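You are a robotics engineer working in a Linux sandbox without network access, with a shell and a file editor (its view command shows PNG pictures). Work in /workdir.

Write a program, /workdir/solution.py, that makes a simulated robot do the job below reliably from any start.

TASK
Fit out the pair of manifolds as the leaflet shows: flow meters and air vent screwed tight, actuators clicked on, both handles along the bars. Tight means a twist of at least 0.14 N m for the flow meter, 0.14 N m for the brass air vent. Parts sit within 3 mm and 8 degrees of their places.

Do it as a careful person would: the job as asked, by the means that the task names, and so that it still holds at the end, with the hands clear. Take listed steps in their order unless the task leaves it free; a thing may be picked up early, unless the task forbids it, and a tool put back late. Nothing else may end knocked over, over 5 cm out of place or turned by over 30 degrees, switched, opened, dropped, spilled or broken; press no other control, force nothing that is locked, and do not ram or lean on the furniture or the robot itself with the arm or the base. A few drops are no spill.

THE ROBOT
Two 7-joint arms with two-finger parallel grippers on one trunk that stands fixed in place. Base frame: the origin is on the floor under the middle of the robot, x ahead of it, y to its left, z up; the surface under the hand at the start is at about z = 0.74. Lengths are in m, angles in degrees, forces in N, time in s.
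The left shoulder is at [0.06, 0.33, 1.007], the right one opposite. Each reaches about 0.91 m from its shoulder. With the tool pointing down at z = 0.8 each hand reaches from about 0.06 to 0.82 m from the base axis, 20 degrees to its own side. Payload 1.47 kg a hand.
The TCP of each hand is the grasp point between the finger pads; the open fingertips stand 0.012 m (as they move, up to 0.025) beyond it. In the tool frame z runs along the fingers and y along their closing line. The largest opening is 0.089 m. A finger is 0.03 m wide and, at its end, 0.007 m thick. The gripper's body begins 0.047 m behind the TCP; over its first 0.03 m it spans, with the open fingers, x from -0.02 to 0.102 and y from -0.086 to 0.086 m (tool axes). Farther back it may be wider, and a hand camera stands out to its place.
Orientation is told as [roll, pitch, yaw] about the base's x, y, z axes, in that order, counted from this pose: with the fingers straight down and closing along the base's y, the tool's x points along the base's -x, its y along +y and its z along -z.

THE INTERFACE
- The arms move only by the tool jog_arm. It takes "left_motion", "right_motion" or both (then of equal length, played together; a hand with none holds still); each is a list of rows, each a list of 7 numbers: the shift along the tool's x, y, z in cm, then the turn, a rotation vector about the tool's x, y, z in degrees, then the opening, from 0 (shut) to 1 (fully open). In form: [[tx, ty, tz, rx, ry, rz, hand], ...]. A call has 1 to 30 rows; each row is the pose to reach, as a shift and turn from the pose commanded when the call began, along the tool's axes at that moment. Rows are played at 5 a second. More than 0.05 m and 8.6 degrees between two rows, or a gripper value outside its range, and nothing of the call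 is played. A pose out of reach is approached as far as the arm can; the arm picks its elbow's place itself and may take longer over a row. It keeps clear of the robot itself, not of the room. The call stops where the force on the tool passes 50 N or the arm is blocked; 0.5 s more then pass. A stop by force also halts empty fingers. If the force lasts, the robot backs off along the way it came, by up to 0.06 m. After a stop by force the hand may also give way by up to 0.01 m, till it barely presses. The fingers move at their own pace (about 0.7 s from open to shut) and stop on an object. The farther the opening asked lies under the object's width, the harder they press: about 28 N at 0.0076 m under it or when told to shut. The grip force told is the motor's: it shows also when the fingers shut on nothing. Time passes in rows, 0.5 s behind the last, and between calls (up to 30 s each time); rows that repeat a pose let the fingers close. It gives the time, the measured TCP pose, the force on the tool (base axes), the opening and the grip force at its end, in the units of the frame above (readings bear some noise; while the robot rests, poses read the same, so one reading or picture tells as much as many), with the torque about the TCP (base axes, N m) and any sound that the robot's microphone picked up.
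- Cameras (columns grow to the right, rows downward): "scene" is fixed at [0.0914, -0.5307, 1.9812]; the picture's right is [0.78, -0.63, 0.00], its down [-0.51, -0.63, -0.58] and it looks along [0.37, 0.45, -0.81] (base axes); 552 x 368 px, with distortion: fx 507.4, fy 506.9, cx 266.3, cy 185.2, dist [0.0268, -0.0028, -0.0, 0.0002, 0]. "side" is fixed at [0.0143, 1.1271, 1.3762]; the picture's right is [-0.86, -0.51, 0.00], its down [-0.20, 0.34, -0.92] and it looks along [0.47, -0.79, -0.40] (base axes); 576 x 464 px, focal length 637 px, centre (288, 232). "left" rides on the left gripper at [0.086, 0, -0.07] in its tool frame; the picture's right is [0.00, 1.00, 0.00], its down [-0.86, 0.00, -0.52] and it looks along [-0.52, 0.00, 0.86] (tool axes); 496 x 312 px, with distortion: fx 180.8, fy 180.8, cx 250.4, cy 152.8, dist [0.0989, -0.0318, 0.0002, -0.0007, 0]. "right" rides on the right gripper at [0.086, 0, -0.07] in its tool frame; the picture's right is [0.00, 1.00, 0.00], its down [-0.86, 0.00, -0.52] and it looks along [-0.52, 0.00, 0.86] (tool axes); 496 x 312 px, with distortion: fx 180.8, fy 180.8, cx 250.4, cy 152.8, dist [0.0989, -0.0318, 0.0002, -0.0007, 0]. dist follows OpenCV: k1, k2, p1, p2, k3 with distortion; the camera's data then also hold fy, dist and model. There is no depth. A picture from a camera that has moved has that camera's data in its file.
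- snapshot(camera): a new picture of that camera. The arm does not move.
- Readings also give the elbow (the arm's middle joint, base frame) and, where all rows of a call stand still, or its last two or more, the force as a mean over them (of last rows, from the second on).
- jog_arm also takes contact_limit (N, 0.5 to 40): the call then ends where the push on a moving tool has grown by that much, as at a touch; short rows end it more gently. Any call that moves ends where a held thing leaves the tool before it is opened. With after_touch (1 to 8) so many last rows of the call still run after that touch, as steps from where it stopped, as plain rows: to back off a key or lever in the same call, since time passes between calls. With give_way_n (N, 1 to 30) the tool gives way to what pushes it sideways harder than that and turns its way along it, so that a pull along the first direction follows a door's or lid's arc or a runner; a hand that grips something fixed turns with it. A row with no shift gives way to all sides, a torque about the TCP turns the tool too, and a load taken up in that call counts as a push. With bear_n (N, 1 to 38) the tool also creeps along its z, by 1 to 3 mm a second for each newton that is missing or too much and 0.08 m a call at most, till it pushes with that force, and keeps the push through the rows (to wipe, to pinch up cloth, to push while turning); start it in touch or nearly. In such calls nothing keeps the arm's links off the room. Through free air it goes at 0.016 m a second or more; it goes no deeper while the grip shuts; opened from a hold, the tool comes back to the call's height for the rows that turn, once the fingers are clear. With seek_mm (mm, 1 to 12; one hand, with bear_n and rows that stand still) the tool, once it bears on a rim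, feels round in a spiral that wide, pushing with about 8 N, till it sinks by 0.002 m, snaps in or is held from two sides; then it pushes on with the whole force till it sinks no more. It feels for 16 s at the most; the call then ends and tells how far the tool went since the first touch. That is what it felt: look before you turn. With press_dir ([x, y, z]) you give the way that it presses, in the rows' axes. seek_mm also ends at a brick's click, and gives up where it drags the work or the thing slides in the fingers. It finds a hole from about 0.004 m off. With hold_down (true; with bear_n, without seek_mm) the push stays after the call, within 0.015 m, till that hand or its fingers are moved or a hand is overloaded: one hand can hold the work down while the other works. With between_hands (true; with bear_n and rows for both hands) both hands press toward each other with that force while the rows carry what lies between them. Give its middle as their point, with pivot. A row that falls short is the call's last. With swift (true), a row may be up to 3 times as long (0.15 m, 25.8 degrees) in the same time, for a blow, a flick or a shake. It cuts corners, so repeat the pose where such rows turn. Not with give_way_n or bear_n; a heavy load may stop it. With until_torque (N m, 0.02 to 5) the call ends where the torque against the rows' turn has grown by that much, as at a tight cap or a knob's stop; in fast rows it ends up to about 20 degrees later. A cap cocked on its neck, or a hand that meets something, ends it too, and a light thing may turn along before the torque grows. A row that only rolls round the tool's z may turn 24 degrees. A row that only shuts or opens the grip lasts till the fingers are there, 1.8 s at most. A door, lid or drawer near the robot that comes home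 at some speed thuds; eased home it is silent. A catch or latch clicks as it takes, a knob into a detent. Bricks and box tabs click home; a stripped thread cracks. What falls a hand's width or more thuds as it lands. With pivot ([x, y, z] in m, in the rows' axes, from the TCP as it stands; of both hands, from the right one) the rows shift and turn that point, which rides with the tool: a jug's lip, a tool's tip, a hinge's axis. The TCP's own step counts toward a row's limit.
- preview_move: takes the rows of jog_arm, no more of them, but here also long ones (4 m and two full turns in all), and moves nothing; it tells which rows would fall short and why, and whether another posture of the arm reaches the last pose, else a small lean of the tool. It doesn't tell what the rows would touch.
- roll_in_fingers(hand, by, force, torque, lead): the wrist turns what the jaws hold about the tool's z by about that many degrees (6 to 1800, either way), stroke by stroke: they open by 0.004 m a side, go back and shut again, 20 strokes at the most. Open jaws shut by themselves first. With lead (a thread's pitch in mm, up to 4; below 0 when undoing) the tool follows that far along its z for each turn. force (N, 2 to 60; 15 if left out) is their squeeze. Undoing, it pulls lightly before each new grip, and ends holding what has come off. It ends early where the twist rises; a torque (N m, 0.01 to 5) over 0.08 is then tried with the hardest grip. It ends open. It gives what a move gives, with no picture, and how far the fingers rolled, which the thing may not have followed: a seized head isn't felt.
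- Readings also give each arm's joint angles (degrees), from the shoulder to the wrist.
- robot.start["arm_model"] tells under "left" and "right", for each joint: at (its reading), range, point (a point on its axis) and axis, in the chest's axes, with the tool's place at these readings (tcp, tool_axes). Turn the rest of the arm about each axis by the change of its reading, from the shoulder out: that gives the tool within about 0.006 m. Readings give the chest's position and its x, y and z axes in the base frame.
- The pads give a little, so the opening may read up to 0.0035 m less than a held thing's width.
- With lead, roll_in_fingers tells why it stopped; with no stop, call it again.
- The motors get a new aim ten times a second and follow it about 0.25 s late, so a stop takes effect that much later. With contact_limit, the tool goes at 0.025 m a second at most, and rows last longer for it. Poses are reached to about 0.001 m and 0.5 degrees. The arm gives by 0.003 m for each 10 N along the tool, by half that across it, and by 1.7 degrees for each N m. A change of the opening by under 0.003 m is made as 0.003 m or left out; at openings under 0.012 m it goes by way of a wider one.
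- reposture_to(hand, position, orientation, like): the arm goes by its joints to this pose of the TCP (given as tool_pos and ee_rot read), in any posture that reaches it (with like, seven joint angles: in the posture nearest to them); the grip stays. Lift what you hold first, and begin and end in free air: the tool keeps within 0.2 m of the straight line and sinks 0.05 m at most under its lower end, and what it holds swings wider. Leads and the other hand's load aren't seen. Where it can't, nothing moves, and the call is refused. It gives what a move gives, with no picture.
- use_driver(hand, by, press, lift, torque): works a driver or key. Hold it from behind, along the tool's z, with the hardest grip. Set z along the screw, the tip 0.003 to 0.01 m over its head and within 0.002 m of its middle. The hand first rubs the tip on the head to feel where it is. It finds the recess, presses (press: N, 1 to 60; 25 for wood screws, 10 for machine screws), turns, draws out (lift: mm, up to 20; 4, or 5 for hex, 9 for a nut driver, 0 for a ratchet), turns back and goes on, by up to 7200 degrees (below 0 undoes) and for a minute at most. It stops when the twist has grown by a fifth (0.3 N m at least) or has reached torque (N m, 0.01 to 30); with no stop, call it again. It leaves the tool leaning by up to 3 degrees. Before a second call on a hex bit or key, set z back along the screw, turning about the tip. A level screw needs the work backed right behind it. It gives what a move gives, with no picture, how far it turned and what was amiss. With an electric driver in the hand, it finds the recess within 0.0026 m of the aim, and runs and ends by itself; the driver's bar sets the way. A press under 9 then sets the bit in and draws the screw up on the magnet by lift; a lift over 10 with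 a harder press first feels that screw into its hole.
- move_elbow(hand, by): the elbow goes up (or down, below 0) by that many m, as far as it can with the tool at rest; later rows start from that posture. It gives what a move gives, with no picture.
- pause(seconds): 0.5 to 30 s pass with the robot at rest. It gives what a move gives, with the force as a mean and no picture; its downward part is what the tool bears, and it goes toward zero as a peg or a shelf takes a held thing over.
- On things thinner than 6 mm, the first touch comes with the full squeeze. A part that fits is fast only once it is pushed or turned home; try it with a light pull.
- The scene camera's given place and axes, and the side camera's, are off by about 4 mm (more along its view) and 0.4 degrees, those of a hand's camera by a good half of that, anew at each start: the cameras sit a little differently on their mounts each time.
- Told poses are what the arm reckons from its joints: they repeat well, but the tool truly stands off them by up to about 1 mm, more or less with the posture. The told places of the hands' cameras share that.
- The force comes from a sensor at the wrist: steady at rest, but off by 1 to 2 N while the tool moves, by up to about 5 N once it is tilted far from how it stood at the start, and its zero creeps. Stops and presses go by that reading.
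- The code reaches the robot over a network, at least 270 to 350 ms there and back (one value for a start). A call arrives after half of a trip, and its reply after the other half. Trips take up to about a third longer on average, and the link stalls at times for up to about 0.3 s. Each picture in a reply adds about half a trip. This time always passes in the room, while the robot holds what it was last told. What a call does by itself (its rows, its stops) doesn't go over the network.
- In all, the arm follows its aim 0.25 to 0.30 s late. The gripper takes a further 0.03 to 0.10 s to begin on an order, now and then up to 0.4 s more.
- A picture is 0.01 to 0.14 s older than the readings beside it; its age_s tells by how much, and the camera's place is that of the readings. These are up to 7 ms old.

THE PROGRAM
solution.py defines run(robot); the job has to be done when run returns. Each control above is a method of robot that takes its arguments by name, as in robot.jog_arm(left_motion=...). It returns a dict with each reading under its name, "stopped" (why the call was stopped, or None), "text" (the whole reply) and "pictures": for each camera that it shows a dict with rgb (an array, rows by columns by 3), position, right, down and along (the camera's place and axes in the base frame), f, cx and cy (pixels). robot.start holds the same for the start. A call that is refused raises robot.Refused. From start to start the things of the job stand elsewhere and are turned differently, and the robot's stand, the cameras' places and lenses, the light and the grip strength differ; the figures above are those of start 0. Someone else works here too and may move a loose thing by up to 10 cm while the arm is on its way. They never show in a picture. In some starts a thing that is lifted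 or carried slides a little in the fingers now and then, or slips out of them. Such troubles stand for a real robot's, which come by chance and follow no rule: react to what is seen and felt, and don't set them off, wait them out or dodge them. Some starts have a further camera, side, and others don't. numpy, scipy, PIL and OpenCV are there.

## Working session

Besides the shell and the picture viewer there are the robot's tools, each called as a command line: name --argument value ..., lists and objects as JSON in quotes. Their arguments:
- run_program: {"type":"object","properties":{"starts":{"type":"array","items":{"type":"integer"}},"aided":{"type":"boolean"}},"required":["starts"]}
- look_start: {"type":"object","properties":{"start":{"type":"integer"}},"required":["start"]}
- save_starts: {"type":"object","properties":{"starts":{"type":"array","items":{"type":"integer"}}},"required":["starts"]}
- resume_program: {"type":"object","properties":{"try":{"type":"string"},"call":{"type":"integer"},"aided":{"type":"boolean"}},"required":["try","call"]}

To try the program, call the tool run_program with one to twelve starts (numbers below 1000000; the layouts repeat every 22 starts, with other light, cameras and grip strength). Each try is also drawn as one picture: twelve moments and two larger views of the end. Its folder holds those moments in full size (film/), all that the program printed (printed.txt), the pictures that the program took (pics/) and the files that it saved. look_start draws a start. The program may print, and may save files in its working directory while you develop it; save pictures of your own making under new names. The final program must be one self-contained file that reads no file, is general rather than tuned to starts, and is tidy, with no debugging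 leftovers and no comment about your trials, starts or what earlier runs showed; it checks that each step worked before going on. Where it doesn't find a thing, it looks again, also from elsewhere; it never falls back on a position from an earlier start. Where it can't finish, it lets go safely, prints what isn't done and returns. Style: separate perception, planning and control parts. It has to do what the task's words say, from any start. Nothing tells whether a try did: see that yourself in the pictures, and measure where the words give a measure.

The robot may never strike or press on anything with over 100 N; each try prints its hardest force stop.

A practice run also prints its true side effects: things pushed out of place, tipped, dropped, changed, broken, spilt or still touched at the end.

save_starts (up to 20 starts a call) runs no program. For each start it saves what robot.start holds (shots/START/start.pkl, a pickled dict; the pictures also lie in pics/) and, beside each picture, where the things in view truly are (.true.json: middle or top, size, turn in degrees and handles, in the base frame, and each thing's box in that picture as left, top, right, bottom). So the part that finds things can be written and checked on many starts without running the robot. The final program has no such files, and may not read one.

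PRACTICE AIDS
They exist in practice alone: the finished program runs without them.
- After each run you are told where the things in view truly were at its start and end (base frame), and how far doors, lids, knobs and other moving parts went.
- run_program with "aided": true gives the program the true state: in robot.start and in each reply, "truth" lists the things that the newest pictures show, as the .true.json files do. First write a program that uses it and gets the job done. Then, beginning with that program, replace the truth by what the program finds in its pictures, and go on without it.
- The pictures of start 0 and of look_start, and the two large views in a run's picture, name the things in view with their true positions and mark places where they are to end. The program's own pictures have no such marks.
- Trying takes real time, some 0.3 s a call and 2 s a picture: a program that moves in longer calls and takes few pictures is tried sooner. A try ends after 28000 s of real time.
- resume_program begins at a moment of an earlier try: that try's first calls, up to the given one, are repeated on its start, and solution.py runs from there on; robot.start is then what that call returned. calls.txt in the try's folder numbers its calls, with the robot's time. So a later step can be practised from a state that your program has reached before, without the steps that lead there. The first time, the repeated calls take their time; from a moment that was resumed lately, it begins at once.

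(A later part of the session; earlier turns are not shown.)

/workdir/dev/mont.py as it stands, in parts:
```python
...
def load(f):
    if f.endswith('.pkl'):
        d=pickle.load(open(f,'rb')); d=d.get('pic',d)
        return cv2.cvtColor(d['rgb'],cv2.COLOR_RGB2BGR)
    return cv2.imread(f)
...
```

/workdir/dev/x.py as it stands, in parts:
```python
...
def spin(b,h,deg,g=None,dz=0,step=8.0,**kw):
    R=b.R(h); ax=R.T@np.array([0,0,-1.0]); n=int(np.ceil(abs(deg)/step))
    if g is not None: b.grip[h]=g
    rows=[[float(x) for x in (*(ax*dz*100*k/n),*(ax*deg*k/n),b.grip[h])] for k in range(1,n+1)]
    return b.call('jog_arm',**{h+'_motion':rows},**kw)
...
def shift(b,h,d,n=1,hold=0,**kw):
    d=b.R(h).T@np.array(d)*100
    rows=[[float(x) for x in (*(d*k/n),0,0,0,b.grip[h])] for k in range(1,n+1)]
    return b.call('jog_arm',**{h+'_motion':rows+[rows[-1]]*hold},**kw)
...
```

```bash
cd /workdir; cat > dev/brief.py <<'E'
import sys,re
for run in sys.argv[1:]:
    print('##',run); line=''
    for l in open(f'/workdir/runs/{run}/log.txt'):
        s=l.strip()
        if s.startswith('====='):
            print(line); m=re.match(r'===== (.*) n(\d+) t(\d+)',s); n=m[1].split(); line=f'{n[0][0]}{n[1][0]}{n[-1][-1] if n[-1].isdigit() else ""} n{m[2]}:'
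        elif s.startswith('* fetch'):
            m=re.search(r'fetch (.).* lean(\S+) spin(\S+) rise(\S+) shift(\S+) back(\S+)',s); f=f' {m[1]}{m[2]}/{m[3]}'+'b'*(m[6]!='0')
            if not line.endswith(f): line+=f
        elif s.startswith('* sight_held'):
            m=re.search(r'd\[(\S+) (\S+) (\S+)\] r\[(.*?)\] sh(\S+)(?: true-est \[(\S+) (\S+) (\S+)\] tilt (\S+))?',s)
            line+=' H(%.1f %.1f %.1f s%s)'%(float(m[1]),float(m[2]),float(m[3]),m[5][2:])+(f'e[{m[6]} {m[7]} {m[8]} t{m[9]}]' if m[6] else '') if m else ' H(None)'
        elif s.startswith('* lower'): line+=' '+s.split()[2]
        elif s.startswith('* sight_fitted'): line+=' fit='+s.split()[2]
        elif s.startswith('> snug'): line+=' snug'
        elif 'snap' in s and 'snapshot' not in s: line+=' SNAP'+re.search(r'F \[.*, (\S+)\]',s)[1]
        elif s.startswith('! ') and not l.startswith('  '): line+=' !'+s[2:60]
    print(line)
E
python dev/brief.py 018_start0 018_start4 | cut -c1-230 | uniq -f2
```

```text
## 018_start0
fm1 n33: r30/0 H(0.1 0.2 0.8 s69)e[-0.9 -0.5 -1.3 t0/0.3] 7.8 fit=-5.3 snug
fm2 n83: r30/0 H(0.3 0.5 0.6 s68)e[-1.2 -0.7 -0.4 t0/0.2] 7.4 fit=-1.6 snug
fm3 n133: r20/15 H(0.3 0.2 0.2 s59)e[-0.9 -0.8 0.3 t0/0.2] 6.8 fit=-1.0 snug
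fm4 n181: r10/0 H(0.4 0.4 0.7 s52)e[-0.6 -0.2 -0.4 t0/0.2] 7.3 fit=0.6 snug snug
av n262: r0/0 H(0.3 0.2 -0.6 s31) 5.6 fit=0.5 snug
lr4 n307: l30/0 H(0.1 -0.2 -0.1 s71)e[0.6 0.5 -0.0 t0/0.3] 0.2 fit=-5.1
lr3 n327: l20/330 H(-0.1 0.1 -0.1 s62)e[0.4 -0.7 0.4 t0/0.6] 18.0 19.1 H(0.1 -0.1 -0.1 s82)e[0.2 -0.3 -0.4 t0/0.4] 18.6 19.8 0.4 fit=-1.2
lr2 n359: l50/345 l60/345 !take the left hand met something on its way
lr2 n369: l60/345 !take the left hand met something on its way
lr2 n393: l60/345 !take the left arm stopped in row 1 (left hand): the arm wa
lr1 n401: l60/345 H(-0.3 -0.1 1.0 s67)e[0.4 -0.5 -0.7 t0/0.4] 1.0 fit=0.4
a44 n421: l0/0 H(0.0 -0.1 0.9 s20)e[0.4 0.1 -0.9 t0/0.3] 2.2 fit=1.5 SNAP26.7
a33 n452: l0/0 H(0.1 -0.2 1.5 s28)e[0.3 0.6 -0.4 t0/1.1] 2.7 fit=1.4 SNAP24.3
a22 n487: l0/345 H(0.1 -0.1 0.7 s30)e[0.3 0.1 -1.0 t0/0.3] 2.0 fit=0.5 SNAP29.9
a11 n519: l0/285 H(0.2 -0.1 1.1 s21)e[-0.2 0.7 -1.0 t0/0.9] 2.3 fit=0.8 SNAP21.0
bt n548: r0/45 H(-1.1 -1.1 -1.5 s39)e[0.1 0.9 1.1 t1/0.3] 10.6 12.7 H(-0.2 -0.2 -0.1 s98)e[0.2 0.6 1.5 t0/0.3] 11.5 12.4 -1.6 fit=-0.8
rt n583: r10/60 H(-0.2 -0.4 -1.9 s54)e[0.0 0.7 0.7 t0/0.2] 10.8 12.5 H(-0.2 -0.2 -0.1 s98)e[0.2 0.9 1.5 t0/0.2] 10.7 12.4 9.7 11.5 12.7 14.5 12.2 13.3 14.0 14.5 14.5 14.7 14.5 14.5 12.7 0.6 fit=0.4
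bh n658: l0/0 H(-0.0 0.3 0.6 s37)e[1.1 0.9 0.2 t0/0.4] 0.5 fit=-0.6
rh n678: l0/180 !take the red handle slipped out of the fingers
rh n687: l0/180 H(0.0 0.0 0.0 s20)e[-0.3 -0.6 -3.6 t91/0.4] 15.1 14.7 H(0.0 0.0 0.0 s25)e[-1.1 -0.4 1.4 t91/0.1] 10.1 9.9 9.9 9.9 9.9 10.0 9.8 10.1 9.8 9.9 9.9 9.9 9.8 9.8 9.9 9.9 9.7 9.7 9.8 !seat the red handle does not go in
rh n772: H(0.0 0.0 0.0 s22)e[-1.2 -0.5 1.6 t91/0.1] 9.8 9.8 H(0.0 0.0 0.0 s25)e[-0.3 -0.6 1.4 t91/0.1] 9.8 9.6 9.8 9.8 9.9 9.8 10.3 10.3 10.3 10.3 10.3 10.6 10.2 10.2 10.2 10.0 10.0 10.1 10.2 !seat the red handle does not go in
rh n838: H(0.0 0.0 0.0 s22)e[-0.6 0.2 0.7 t92/0.0] 13.4 13.3 H(0.0 0.0 0.0 s22)e[-2.7 3.6 -1.7 t91/0.0] 10.0 10.0 9.6 9.8 9.5 9.8 9.3 9.6 9.1 9.5 9.4 9.5 9.7 9.5 9.0 8.9 8.8 8.8 9.0 !seat the red handle does not go in
rh n904: H(0.0 0.0 0.0 s33)e[-3.5 3.5 -0.5 t91/0.2] 9.0 8.9 H(0.0 0.0 0.0 s23)e[-3.5 3.4 -0.7 t91/0.1] 9.7 10.2 9.9 10.0 9.8 10.1 9.9 10.0 9.8 9.9 10.3 10.0 10.0 10.0 9.7 9.6 9.3 9.5 9.5 !seat the red handle does not go in
rh n970: H(0.0 0.0 0.0 s33)e[-3.3 3.7 -0.8 t91/0.3] 9.7 9.7 H(0.0 0.0 0.0 s21)e[-3.5 3.6 -0.6 t91/0.2] 9.9 9.8 9.9 10.0 9.5 9.9 9.6 9.9 9.7 9.8 9.9 9.9 9.8 9.7 9.8 9.4 9.3 9.1 9.2 !seat the red handle does not go in
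## 018_start4
fm1 n33: r30/15 H(0.5 -0.3 2.0 s67)e[0.0 0.9 -1.8 t0/0.3] 7.6 fit=1.2 snug
fm2 n84: r20/0 H(1.0 0.1 0.8 s58)e[-0.3 0.2 -0.6 t0/0.1] 7.1 fit=0.3 snug
fm3 n132: r20/0 H(0.6 -0.2 1.8 s44)e[0.5 2.1 9.5 t0/0.3] 1.8 fit=0.2 snug
fm4 n177: r10/0 H(0.6 -0.3 1.5 s43)e[2.8 3.7 8.7 t0/0.5] 3.4 fit=0.3 snug
av n220: r0/0 H(0.0 0.0 0.0 s20) 2.3 fit=None !seat the air vent is not in its place
av n239: r0/15 !take the fingers missed the air vent
av n251: r10/75 r0/60 !take the fingers missed the air vent
av n262: r0/75 r0/15 r10/75 !take the fingers missed the air vent
av n278: r0/60 !take the right arm does not reach its goal
av n287: r0/60 !take the fingers missed the air vent
lr4 n298: l30/0 H(-0.2 -0.4 0.1 s62)e[0.4 -0.3 0.6 t0/0.2] 0.2 fit=-0.4
lr3 n320: l20/330 H(-0.3 -0.4 0.3 s36)e[0.1 0.5 0.8 t0/1.0] 0.3 fit=-1.4
lr2 n338: l30/270 H(-0.4 -0.2 -0.2 s61)e[0.2 -0.1 0.2 t0/0.4] 17.7 20.7 H(-0.2 0.2 0.2 s82)e[0.7 -0.4 1.2 t0/0.2] -1.0 fit=0.1
lr1 n366: l40/315b H(0.4 -0.5 -9.0 s84)e[0.0 -0.2 9.4 t0/0.2] -3.5 fit=0.5
a44 n386: l0/0 H(-0.4 -0.4 0.8 s29)e[-0.2 0.4 -0.5 t0/0.3] 2.0 fit=-0.5 SNAP30.9
a33 n417: l0/0 H(-0.6 -0.0 2.3 s26)e[-0.5 1.9 -1.4 t0/1.6] 3.9 fit=0.7 SNAP33.3
a22 n450: l0/15 !take the actuator slipped out of the fingers
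a22 n459: l0/345 H(-0.4 -0.2 0.9 s21)e[-0.1 0.5 -1.1 t0/0.4] 2.5 fit=0.7 SNAP30.3
a11 n490: !take there is no room to look from
bt n536: !take there is no way to take the blue thermometer
rt n536: r0/45 H(-0.2 -1.0 -1.5 s36)e[1.2 2.3 1.2 t0/0.3] 10.7 12.8 H(-0.2 -0.3 0.0 s95)e[1.8 2.1 1.2 t0/0.3] 10.7 10.6 -1.6 fit=-0.1
bh n567: l10/180 H(-0.6 -0.1 -0.7 s50)e[1.1 0.2 -0.0 t0/0.4] 0.1 fit=-0.3
rh n585: l0/0 H(-0.6 -0.1 -0.1 s58)e[0.9 1.5 0.8 t0/0.4] 0.3 fit=0.7
```

```bash
cd /workdir; python dev/brief.py 018_start1 018_start2 | cut -c1-230 | uniq -f2
```

```text
## 018_start1
fm1 n32: r30/0 H(0.8 -0.6 2.6 s65)e[-1.8 0.2 -1.7 t1/0.4] 7.9 fit=-2.5 snug
fm2 n82: r30/0 H(0.3 -0.2 2.1 s61)e[-1.3 -0.3 -1.6 t0/0.5] 8.6 fit=-2.0 snug
fm3 n133: r20/0 H(0.9 -0.2 1.0 s56)e[-1.1 0.4 -0.4 t0/0.2] 7.1 fit=0.8 snug
fm4 n179: r10/0 H(0.8 0.2 0.8 s57)e[-1.1 0.7 -0.5 t1/0.6] 7.2 fit=1.1 snug
av n223: r20/0 H(0.4 -0.2 -0.8 s38) 5.2 fit=0.3 snug
lr4 n267: l30/0 H(-0.5 -0.1 0.8 s53)e[-0.1 1.1 -1.1 t0/0.1] 1.1 fit=1.0
lr3 n289: l20/270 H(-0.7 -0.2 0.2 s54)e[-0.6 0.5 0.8 t0/0.9] 0.6 fit=-0.9
lr2 n307: l40/315b H(0.4 -0.4 -7.7 s82)e[-2.6 0.3 7.6 t0/0.2] -3.3 fit=-1.0
lr1 n327: l70/330b !take the left arm does not reach its goal
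a44 n399: l0/0 !seat the left arm does not reach its goal
a44 n414: !seat the left arm does not reach its goal
a44 n426: !seat the left arm does not reach its goal !park the actuator slipped out of the fingers
## 018_start2
fm1 n34: r30/0 H(0.0 0.3 1.9 s58)e[-0.6 -1.6 -2.3 t0/0.2] 8.5 fit=1.3 snug
fm2 n83: r30/0 H(0.2 0.4 2.3 s57)e[-0.1 -1.4 -1.8 t0/0.5] 8.8 15.4 H(-0.1 0.1 0.1 s72)e[-0.1 -2.1 0.7 t0/0.6] 5.5 fit=1.5 snug
fm3 n140: r20/0 H(0.6 0.8 1.1 s61)e[-0.7 -1.2 -1.1 t0/0.4] 7.5 fit=0.2 snug snug snug snug snug snug snug snug snug snug snug
fm4 n593: r10/0 H(0.5 0.4 1.0 s50)e[-1.1 -1.5 -1.0 t0/0.3] 7.3 fit=0.2 snug
av n638: r10/0 H(-0.5 -0.2 -0.7 s38) 8.6 fit=-0.3 snug
lr4 n685: l30/315 H(-0.1 0.4 -0.5 s65)e[-0.5 -0.7 0.6 t0/0.4] 17.6 18.2 H(0.1 0.1 -0.3 s77)e[0.2 -0.4 -0.0 t1/0.6] 18.1 19.9 0.7 fit=0.9
lr3 n723: l20/0 !take the fingers missed the lock ring
lr3 n733: l20/0 l20/330 H(-1.1 0.9 -0.3 s51)e[-0.3 -0.7 0.5 t0/0.6] -0.1 fit=-3.4
lr2 n752: l30/315b H(0.0 0.0 -0.3 s67)e[-0.1 -0.5 1.4 t0/0.4] 17.6 17.4 H(0.3 -0.1 -0.4 s78)e[-0.4 -0.4 -0.3 t0/0.2] 18.7 19.7 0.7 fit=0.6
lr1 n790: l70/330b H(0.2 0.3 0.1 s57)e[-0.2 -0.5 -0.3 t0/0.1] 19.5 20.3 H(0.0 -0.1 0.1 s84)e[0.1 0.2 -0.2 t0/0.2] 18.8 19.7 18.0 18.7 17.8 19.7 0.1 fit=0.8
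a44 n836: l0/0 !seat the left arm does not reach its goal
a44 n849: !seat the left arm does not reach its goal
a44 n861: !seat the left arm does not reach its goal !park reposture_to was refused: it found no way there; noth
```

```bash
cd /workdir; S(){ awk -v a="$2" -v b="$3" '{ if (match($0,/#[0-9]+/)) n=substr($0,RSTART+1,RLENGTH-1)+0; if (n>=a && n<=b) print }' runs/$1/log.txt | cut -c1-${4:-170} | sed 's/stopped in row \([0-9]*\) ([a-z]* hand):/r\1/'; }; declare -f S > dev/sh.sh; echo 's4 rack'; grep -m3 "update\|calibrate" runs/018_start4/log.txt | cut -c1-150; S 018_start4 132 146; echo; echo 's2 fm3'; S 018_start2 158 176 130
```

```text
s4 rack
* calibrate [654.8 23.8 740.0] yaw -0.17 sh0.88 mount [-0.23  1.38  0.43 -0.23  0.08 -0.07] (0.6s)
* update missing {'flow meter': 2, 'lock ring': 4, 'actuator': 4, 'blue handle': 1, 'red handle': 1} rack None (0.7s)
* update missing {'lock ring': 4, 'actuator': 4, 'blue handle': 1, 'red handle': 1} rack [598 -326 740] (0.6s)
 #132 t367 l jog6 [704.3 55.0 952.8] h24 l20 F [-0.2, 0.0, -0.6] Tz -0.01 o33.2 
===== flow meter 3 n132 t367 real318
> take 
 * fetch right flow meter [554.3 -349.1 740.0] tilt0 lean20 spin0 rise7 shift0 back0 (1.1s)
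 > park 
  #133 t372 l jog12 [417.2 417.8 1031.3] h0 l0 F [0.1, -0.3, -0.3] Tz 0.0 o33.2 
  #134 t372 l jog1 [421.1 420.2 1030.0] h-0 l0 F [0.0, 0.4, -0.3] Tz 0.0 o33.2 
  #135 t374 l rep0 [419.7 420.7 1029.9] h-0 l0 F [0.1, 0.4, -0.4] Tz 0.0 o33.2 
 #136 t376 r jog6 [554.0 -349.5 862.0] h-0 l20 F [0.1, -0.3, 0.5] Tz 0.01 o33.2 
 #137 snapshot right
 * update missing {} rack [598 -326 740] (0.9s)
 #138 t378 r jog1 [551.6 -348.4 861.3] h-0 l20 F [0.0, -0.5, 0.2] Tz 0.03 o33.2 
 #139 t382 r jog11 con=7.0 [551.1 -348.2 796.8] h0 l20 F [-0.1, -0.4, 0.3] Tz 0.02 o33.2 
 #140 snapshot right
 * sight_standing flow meter d[1.60 -0.45 0.01] r[-0.  -0.1 -0. ] sh0.51 true-est [1.7 0.9 11.0] tilt 0/0.1 yaw -62/-0 (0.1s)
 #141 t383 r jog1 [552.8 -349.2 795.7] h0 l20 F [0.1, -0.5, 0.3] Tz 0.03 o33.2 
 #142 t385 r jog1 [552.8 -349.2 797.6] h0 l21 F [-0.5, 0.0, 3.5] Tz 0.02 o24.8 
 #143 t387 r jog6 [552.7 -348.7 862.1] h0 l21 F [0.1, -0.7, -0.8] Tz 0.03 o24.8 
> seat 
 #144 t388 r jog2 [552.8 -348.7 909.8] h0 l20 F [0.1, -0.6, -0.4] Tz 0.02 o24.8 
 #145 t391 r jog10 [704.5 -5.1 928.7] h45 l21 F [0.0, -0.1, -1.0] Tz -0.01 o24.8 
 > insert 
  #146 snapshot right
  * sight_held flow meter d[0.63 -0.17 1.77] r[-0.2  0.2 -0. ] sh0.44 true-est [0.5 2.1 9.5] tilt 0/0.3 yaw -17/45 (0.1s)
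  * sight_slot d[0.25 0.13 0.00] r[-0.  0.  0.] sh0.90 (0.0s)

s2 fm3
   #158 t417 r jog3 con=7.0 [704.7 -4.8 893.2] h45 l20 F [-1.8, -3.7, 5.7] Tz 0.01 o24.8 
  * lower 7.5 (0.0s)
 #159 t419 r jog6 [704.5 -4.4 892.9] h-0 l21 F [-1.8, -3.6, 5.5] Tz 0.05 o24.8 
 #160 t421 r jog1 [704.4 -4.4 892.8] h-0 l21 F [-1.2, 0.1, -0.7] Tz 0.01 o33.5 
 #161 t423 r jog4 [703.2 -3.4 924.4] h-0 l21 F [-1.4, -0.2, -0.6] Tz 0.02 o33.5 
 #162 snapshot right
 * sight_fitted 0.2 sh0.82 true-est [-0.2 -0.7 0.0] tilt 0/0.0 yaw -70/-0 (0.2s)
> screw 
 * stance right h75 l30 sweep105 (0.2s)
 #163 t425 r jog2 [703.5 -3.5 970.4] h-0 l21 F [-1.8, -0.1, -0.5] Tz 0.02 o33.5 
 #164 t429 r jog13 [704.9 -5.8 970.8] h75 l30 F [0.5, 0.0, 0.7] Tz 0.04 o33.5 
 #165 t430 r jog1 [704.1 -6.2 937.8] h75 l30 F [0.3, 0.0, 0.4] Tz 0.04 o33.5 
 #166 snapshot right
 * sight_slot d[-0.53 0.31 -0.00] r[-0. -0. -0.] sh0.88 (0.0s)
 #167 t431 r jog1 [704.3 -5.9 938.5] h75 l30 F [0.2, -0.1, 0.5] Tz 0.04 o33.5 
 #168 t434 r jog8 con=7.0 [703.6 -6.7 893.2] h75 l30 F [0.5, -0.1, 0.4] Tz 0.05 o33.5 
 #169 t439 r jog17 unt=0.13 [702.9 -3.0 892.6] h-30 l30 F [-0.4, -1.8, -1.3] Tz 0.12 o24.5 
 #170 t443 r jog29 unt=0.13 [704.5 -6.6 893.1] h75 l30 F [0.1, -0.4, 0.9] Tz 0.02 o24.8 r16 TORQUE
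 > snug 
  #171 t444 r jog1 [704.2 -6.6 892.9] h75 l30 F [0.3, 0.0, 0.3] Tz 0.03 o33.5 
  #172 t446 r jog2 [703.7 -5.9 892.8] h75 l30 F [-0.1, 0.1, 0.1] Tz 0.01 o33.5 
  #173 t447 r jog2 [703.8 -5.9 892.7] h75 l30 F [-0.1, 0.1, 0.1] Tz 0.0 o33.5 
  #174 t448 r jog1 [704.6 -6.1 892.9] h75 l30 F [2.6, -0.2, 0.2] Tz -0.01 o24.8 
  #175 t449 r jog1 [704.5 -6.1 892.9] h72 l30 F [4.4, 1.8, 0.0] Tz 0.01 o24.8 
  #176 t450 r jog1 [704.4 -6.1 892.9] h69 l30 F [4.5, 1.5, 0.0] Tz 0.02 o24.8 
```

```bash
cd /workdir; . dev/sh.sh; echo thermo; S 018_start0 594 612 130;  echo drop0; S 018_start0 683 692 150; echo drop4; S 018_start4 455 461 150;  echo lean70; S 018_start1 328 334 260;  S 018_start2 840 846 260
```

```text
thermo
 #594 t1339 r jog3 [666.1 -339.5 939.1] h53 l10 F [0.9, 0.7, -0.1] Tz 0.03 o41.7 
 #595 t1342 r jog5 [529.8 -253.0 940.5] h57 l10 F [1.2, 0.3, 0.6] Tz 0.04 o41.7 
 #596 t1344 r jog6 [706.5 -123.9 939.5] h60 l10 F [1.2, 0.8, -0.1] Tz 0.05 o41.7 
 #597 t1345 r jog1 [706.3 -124.3 915.6] h60 l10 F [1.0, 0.4, 0.0] Tz 0.04 o41.7 
 > insert 
  #598 snapshot right
  * sight_held red thermometer d[-0.24 -0.42 -1.89] r[ 0.2 -0.1 -0. ] sh0.54 true-est [0.0 0.7 0.7] tilt 0/0.2 yaw -89/0 (0.1s)
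  * sight_slot d[-0.31 -0.56 0.00] r[ 0. -0.  0.] sh1.00 (0.0s)
   #599 t1347 r jog1 [707.0 -124.8 900.8] h60 l10 F [0.8, 0.5, 0.2] Tz 0.04 o41.7 
   #600 t1349 r jog13 con=3.0 [706.2 -124.5 890.5] h60 l10 F [0.5, 0.3, 0.6] Tz 0.04 o41.7 r8 TOUCH
  * lower 10.8 (0.0s)
   #601 t1351 r jog3 [706.7 -124.2 906.6] h60 l10 F [1.1, 0.4, 0.1] Tz 0.03 o41.7 
   #602 t1352 r jog1 [709.9 -126.6 907.1] h60 l10 F [0.9, 0.6, 0.2] Tz 0.03 o41.7 
   #603 t1355 r jog16 con=3.0 [710.2 -126.3 892.2] h60 l10 F [0.6, 0.2, 1.4] Tz 0.03 o41.7 r10 TOUCH
  * lower 12.5 (0.0s)
  #604 t1356 r jog1 [709.9 -126.1 895.3] h60 l10 F [0.8, 0.5, 0.4] Tz 0.02 o41.7 
  #605 snapshot right
  * sight_held red thermometer d[-0.16 -0.19 -0.15] r[-0.1  0.1  0. ] sh0.98 true-est [0.2 0.9 1.5] tilt 0/0.2 yaw -89/0 (0.0s)
  * sight_slot d[0.00 0.00 0.00] r[0. 0. 0.] sh0.00 (0.0s)
   #606 t1358 r jog1 [709.8 -126.2 895.3] h60 l10 F [1.0, 0.5, 0.4] Tz 0.03 o41.7 
   #607 t1358 r jog1 [706.4 -123.9 894.9] h61 l10 F [1.0, 0.0, 0.2] Tz 0.05 o41.7 
   #608 t1360 r jog10 con=3.0 [706.4 -124.0 890.5] h61 l10 F [0.5, -0.3, 0.8] Tz 0.04 o41.7 r5 TOUCH
  * lower 10.7 (0.0s)
   #609 t1362 r jog1 [707.0 -123.5 895.7] h61 l10 F [0.6, -0.1, -0.1] Tz 0.03 o41.7 
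   #610 t1362 r jog1 [708.4 -123.3 895.7] h60 l10 F [0.5, 0.2, 0.1] Tz 0.03 o41.7 
   #611 t1364 r jog10 con=3.0 [708.4 -123.4 892.2] h60 l10 F [0.5, 0.2, 1.2] Tz 0.04 o41.7 r4 TOUCH
  * lower 12.4 (0.0s)
   #612 t1365 r jog1 [708.3 -123.1 895.4] h60 l10 F [0.7, 0.2, 0.1] Tz 0.03 o41.7 
drop0
 #683 t1474 l jog15 con=7.0 [542.3 447.6 772.4] h-38 l0 F [-0.5, -0.3, -0.3] Tz -0.03 o29.2 
 #684 snapshot left
 * sight_standing red handle d[0.00 -0.55 -0.02] r[ 0.1 -0.1 -0.6] sh0.69 true-est [-0.4 0.7 0.1] tilt 0/0.2 yaw -39/142 (0.1s)
 #685 t1476 l jog1 [542.2 447.6 772.4] h-38 l0 F [-0.3, -0.3, -0.2] Tz -0.02 o29.2 
 #686 t1477 l jog1 [542.1 447.7 772.3] h-38 l0 F [-0.3, -0.2, -0.1] Tz -0.02 o20.1 
 #687 t1479 l jog8 [542.7 447.7 832.7] h-38 l0 F [-0.5, 0.0, -0.1] Tz -0.03 o0.0 r6 the held thing left the tool
 ! take the red handle slipped out of the fingers
===== red handle n687 t1479 real1354
> take 
 #688 t1480 l jog2 [542.0 447.7 879.5] h-38 l0 F [-0.4, 0.1, -0.3] Tz -0.03 o0.0 
 #689 t1483 l jog11 [525.8 491.9 947.1] h19 l28 F [-1.0, -0.2, -1.3] Tz -0.07 o0.0 
 #690 t1485 l jog1 [525.8 492.0 947.1] h19 l28 F [-1.0, -0.4, -1.1] Tz -0.06 o88.7 
 #691 snapshot left
 * update missing {'red handle': 1} rack [637 -300 740] (0.5s)
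 #692 t1488 l jog6 [495.0 254.2 946.6] h-10 l28 F [-0.4, -0.2, -1.1] Tz -0.03 o88.7 
drop4
 #455 t1059 l jog12 con=7.0 [556.1 399.7 784.9] h15 l0 F [0.5, -0.2, 0.3] Tz 0.01 o50.8 
 #456 snapshot left
 * sight_standing actuator d[0.15 0.09 0.01] r[-0.   0.1 -0. ] sh0.73 true-est [-0.0 0.2 -0.0] tilt 0/0.1 yaw -72/-0 (0.1s)
 #457 t1061 l jog1 [556.2 399.8 785.2] h15 l0 F [0.4, 0.2, 0.4] Tz 0.01 o50.8 
 #458 t1063 l jog1 [556.2 399.9 785.3] h15 l0 F [0.5, 0.1, 0.2] Tz 0.01 o41.6 
 #459 t1065 l jog6 [556.2 400.2 856.9] h15 l0 F [0.4, -0.2, -0.1] Tz 0.01 o0.0 r6 the held thing left the tool
 ! take the actuator slipped out of the fingers
===== actuator 2 n459 t1065 real971
> take 
 * fetch left actuator [591.0 280.9 740.0] tilt0 lean0 spin345 rise2 shift0 back0 (0.1s)
 #460 t1067 l jog4 [591.0 280.5 856.5] h-15 l0 F [0.4, 0.0, 0.0] Tz 0.01 o0.0 
 #461 t1068 l jog1 [590.5 280.5 856.7] h-15 l0 F [0.4, -0.2, 0.2] Tz 0.0 o50.0 
lean70
 #328 t910 l jog5 [618.5 215.5 907.0] h-15 l54 F [-0.6, 0.5, -0.4] Tz -0.01 o42.1 
 #329 t913 l jog7 [844.2 304.7 857.3] h-30 l70 F [-0.7, 0.2, 0.0] Tz 0.04 o42.1 
 #330 snapshot left
 * update missing {'actuator': 1} rack [709 -333 740] (0.7s)
 #331 t916 l jog1 [844.8 304.3 856.9] h-30 l70 F [-0.7, 0.3, -0.9] Tz 0.03 o42.1 
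 #332 t920 l jog13 con=7.0 [843.1 303.8 789.9] h-30 l70 F [-0.6, 0.5, -0.8] Tz 0.01 o42.1 left hand out of reach, approached as far as the arm can: row 13 (row 13: the arm is stretched; short by 0.006 m and 0.0 degrees)
 #333 t922 l jog1 [843.1 302.7 786.6] h-30 l70 F [-0.4, -0.2, 0.0] Tz 0.06 o42.1 
 #334 t923 l jog1 [842.5 302.9 786.1] h-30 l70 F [-0.5, 0.2, -0.6] Tz 0.03 o42.1 left hand out of reach, approached as far as the arm can: row 1 (row 1: the arm is stretched; short by 0.005 m and 1.0 degrees)
 #840 t1497 l jog1 [548.7 307.7 856.6] h0 l0 F [-0.6, 0.3, -0.2] Tz 0.0 o50.4 
 #841 t1501 l jog12 con=7.0 [548.5 307.2 784.2] h0 l0 F [-0.6, 0.4, -0.3] Tz 0.0 o50.4 
 #842 snapshot left
 * sight_standing actuator d[-0.06 -0.05 -0.00] r[0.  0.1 0. ] sh0.65 true-est [-0.8 -0.8 0.0] tilt 0/0.1 yaw -75/-0 (0.1s)
 #843 t1502 l jog1 [548.7 307.2 784.4] h-0 l0 F [-0.3, 0.3, -0.1] Tz 0.0 o50.4 
 #844 t1504 l jog1 [548.7 307.4 784.6] h-0 l0 F [-0.3, 0.5, 0.1] Tz 0.0 o41.8 
 #845 t1506 l jog6 [548.5 307.6 856.3] h-0 l0 F [-0.2, 0.3, -1.4] Tz -0.01 o41.8 
> seat 
 #846 t1507 l jog1 [548.5 308.4 880.2] h-0 l0 F [-0.4, 0.4, -0.7] Tz 0.0 o41.8 
```

```bash
cd /workdir; . dev/sh.sh; python - <<'E'
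import pickle,numpy as np
s=pickle.load(open('/workdir/shots/3/start.pkl','rb')); m=s['arm_model']['left']
for k in m: print(k,np.round(np.array(m[k],float),4).tolist() if k!='slides' else m[k])
print(s['left_elbow'],s['left_joint angles'],s['left_tool_pos'],s['left_ee_rot'])
E
S 018_start2 846 850 230; S 018_start0 364 369 200; grep -n "def sub" -r dev/*.py | head -1
```

```text
at [85.2, -34.12, -48.62, 117.81, -24.99, 86.68, -136.41]
range [[-175.0, 175.0], [-116.0, 118.0], [-175.0, 175.0], [-3.0, 181.0], [-175.0, 175.0], [-95.0, 178.0], [-175.0, 175.0]]
point [[0.06, 0.33, 0.0], [0.06, 0.33, 0.0], [0.0463, 0.4938, 0.2426], [0.0879, 0.4684, 0.262], [0.3613, 0.2538, 0.3122], [0.3613, 0.2538, 0.3122], [0.4164, 0.2015, 0.2152]]
axis [[0.0, 0.0, -1.0], [0.9965, 0.0836, 0.0], [0.0469, -0.5589, -0.8279], [0.6068, 0.6743, -0.4209], [-0.7237, 0.6876, 0.0582], [0.6889, 0.7249, 0.0009], [-0.0004, -0.0009, 1.0]]
slides [False, False, False, False, False, False, False]
tcp [0.4165, 0.2016, 0.0654]
tool_axes [[-1.0, -0.0009, -0.0004], [-0.001, 1.0, 0.0009], [0.0004, 0.0009, -1.0]]
[0.0879, 0.4681, 1.2691] [85.2, -34.1, -48.6, 117.8, -25.0, 86.7, -136.4] [0.4165, 0.2014, 1.0724] [0.0, 0.0, 0.1]
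 #846 t1507 l jog1 [548.5 308.4 880.2] h-0 l0 F [-0.4, 0.4, -0.7] Tz 0.0 o41.8 
 #847 t1510 l jog10 [577.3 112.3 893.0] h-16 l0 F [-0.1, 0.5, -0.8] Tz 0.0 o41.8 left hand out of reach, approached as far as the arm can: row 6 (row 6: joint 6 at its end (1 is at the shoulder); short by 0.029 m and 2.0 degrees)
 #848 t1511 l jog5 [576.8 111.3 893.0] h-16 l0 F [-0.6, 0.2, -0.7] Tz 0.0 o41.8 left hand out of reach, approached as far as the arm can: row 1 (row 1: joint 6 at its end (1 is at the shoulder); short by 0.034 m and 3.0 degrees)
 #849 t1512 l jog5 [577.2 109.8 893.7] h-16 l0 F [-0.4, 0.2, -0.9] Tz 0.01 o41.8 left hand out of reach, approached as far as the arm can: row 1 (row 1: joint 6 at its end (1 is at the shoulder); short by 0.034 m and 3.0 degrees)
 ! seat the left arm does not reach its goal
===== actuator 4 n849 t1512 real1398
> seat 
 #850 t1513 l jog5 [576.8 107.9 894.4] h-17 l0 F [-0.3, 0.3, -0.7] Tz 0.0 o41.8 left hand out of reach, approached as far as the arm can: row 1 (row 1: joint 6 at its end (1 is at the shoulder); short by 0.034 m and 3.0 degrees)
 #364 t957 l jog2 [894.9 320.3 859.5] h-14 l60 F [-0.3, 0.0, -2.3] Tz -0.07 o42.0 
 #365 snapshot left
 * update missing {} rack [637 -300 740] (0.4s)
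 #366 t959 l jog1 [894.9 320.3 859.5] h-14 l60 F [-0.5, -0.2, -2.0] Tz -0.05 o42.0 
 #367 t964 l jog16 con=7.0 [899.5 322.1 785.8] h-14 l61 F [-0.3, -0.2, -2.3] Tz -0.04 o42.0 the left forearm leant on something, up to 58 N | r16 the arm was blocked (forear
 #368 t965 l jog1 [899.5 322.4 785.8] h-14 l61 F [-0.4, -0.2, -2.3] Tz -0.05 o42.0 the left forearm leant on something, up to 5 N
 #369 t967 l jog7 [894.1 320.1 857.2] h-14 l60 F [-0.4, -0.1, -2.2] Tz -0.05 o42.0 the left forearm leant on something, up to 5 N
 ! take the left hand met something on its way
===== lock ring 2 n369 t967 real870
> take 
 * fetch left lock ring [905.7 317.2 740.0] tilt0 lean60 spin345 rise2 shift0 back0 (0.6s)
```

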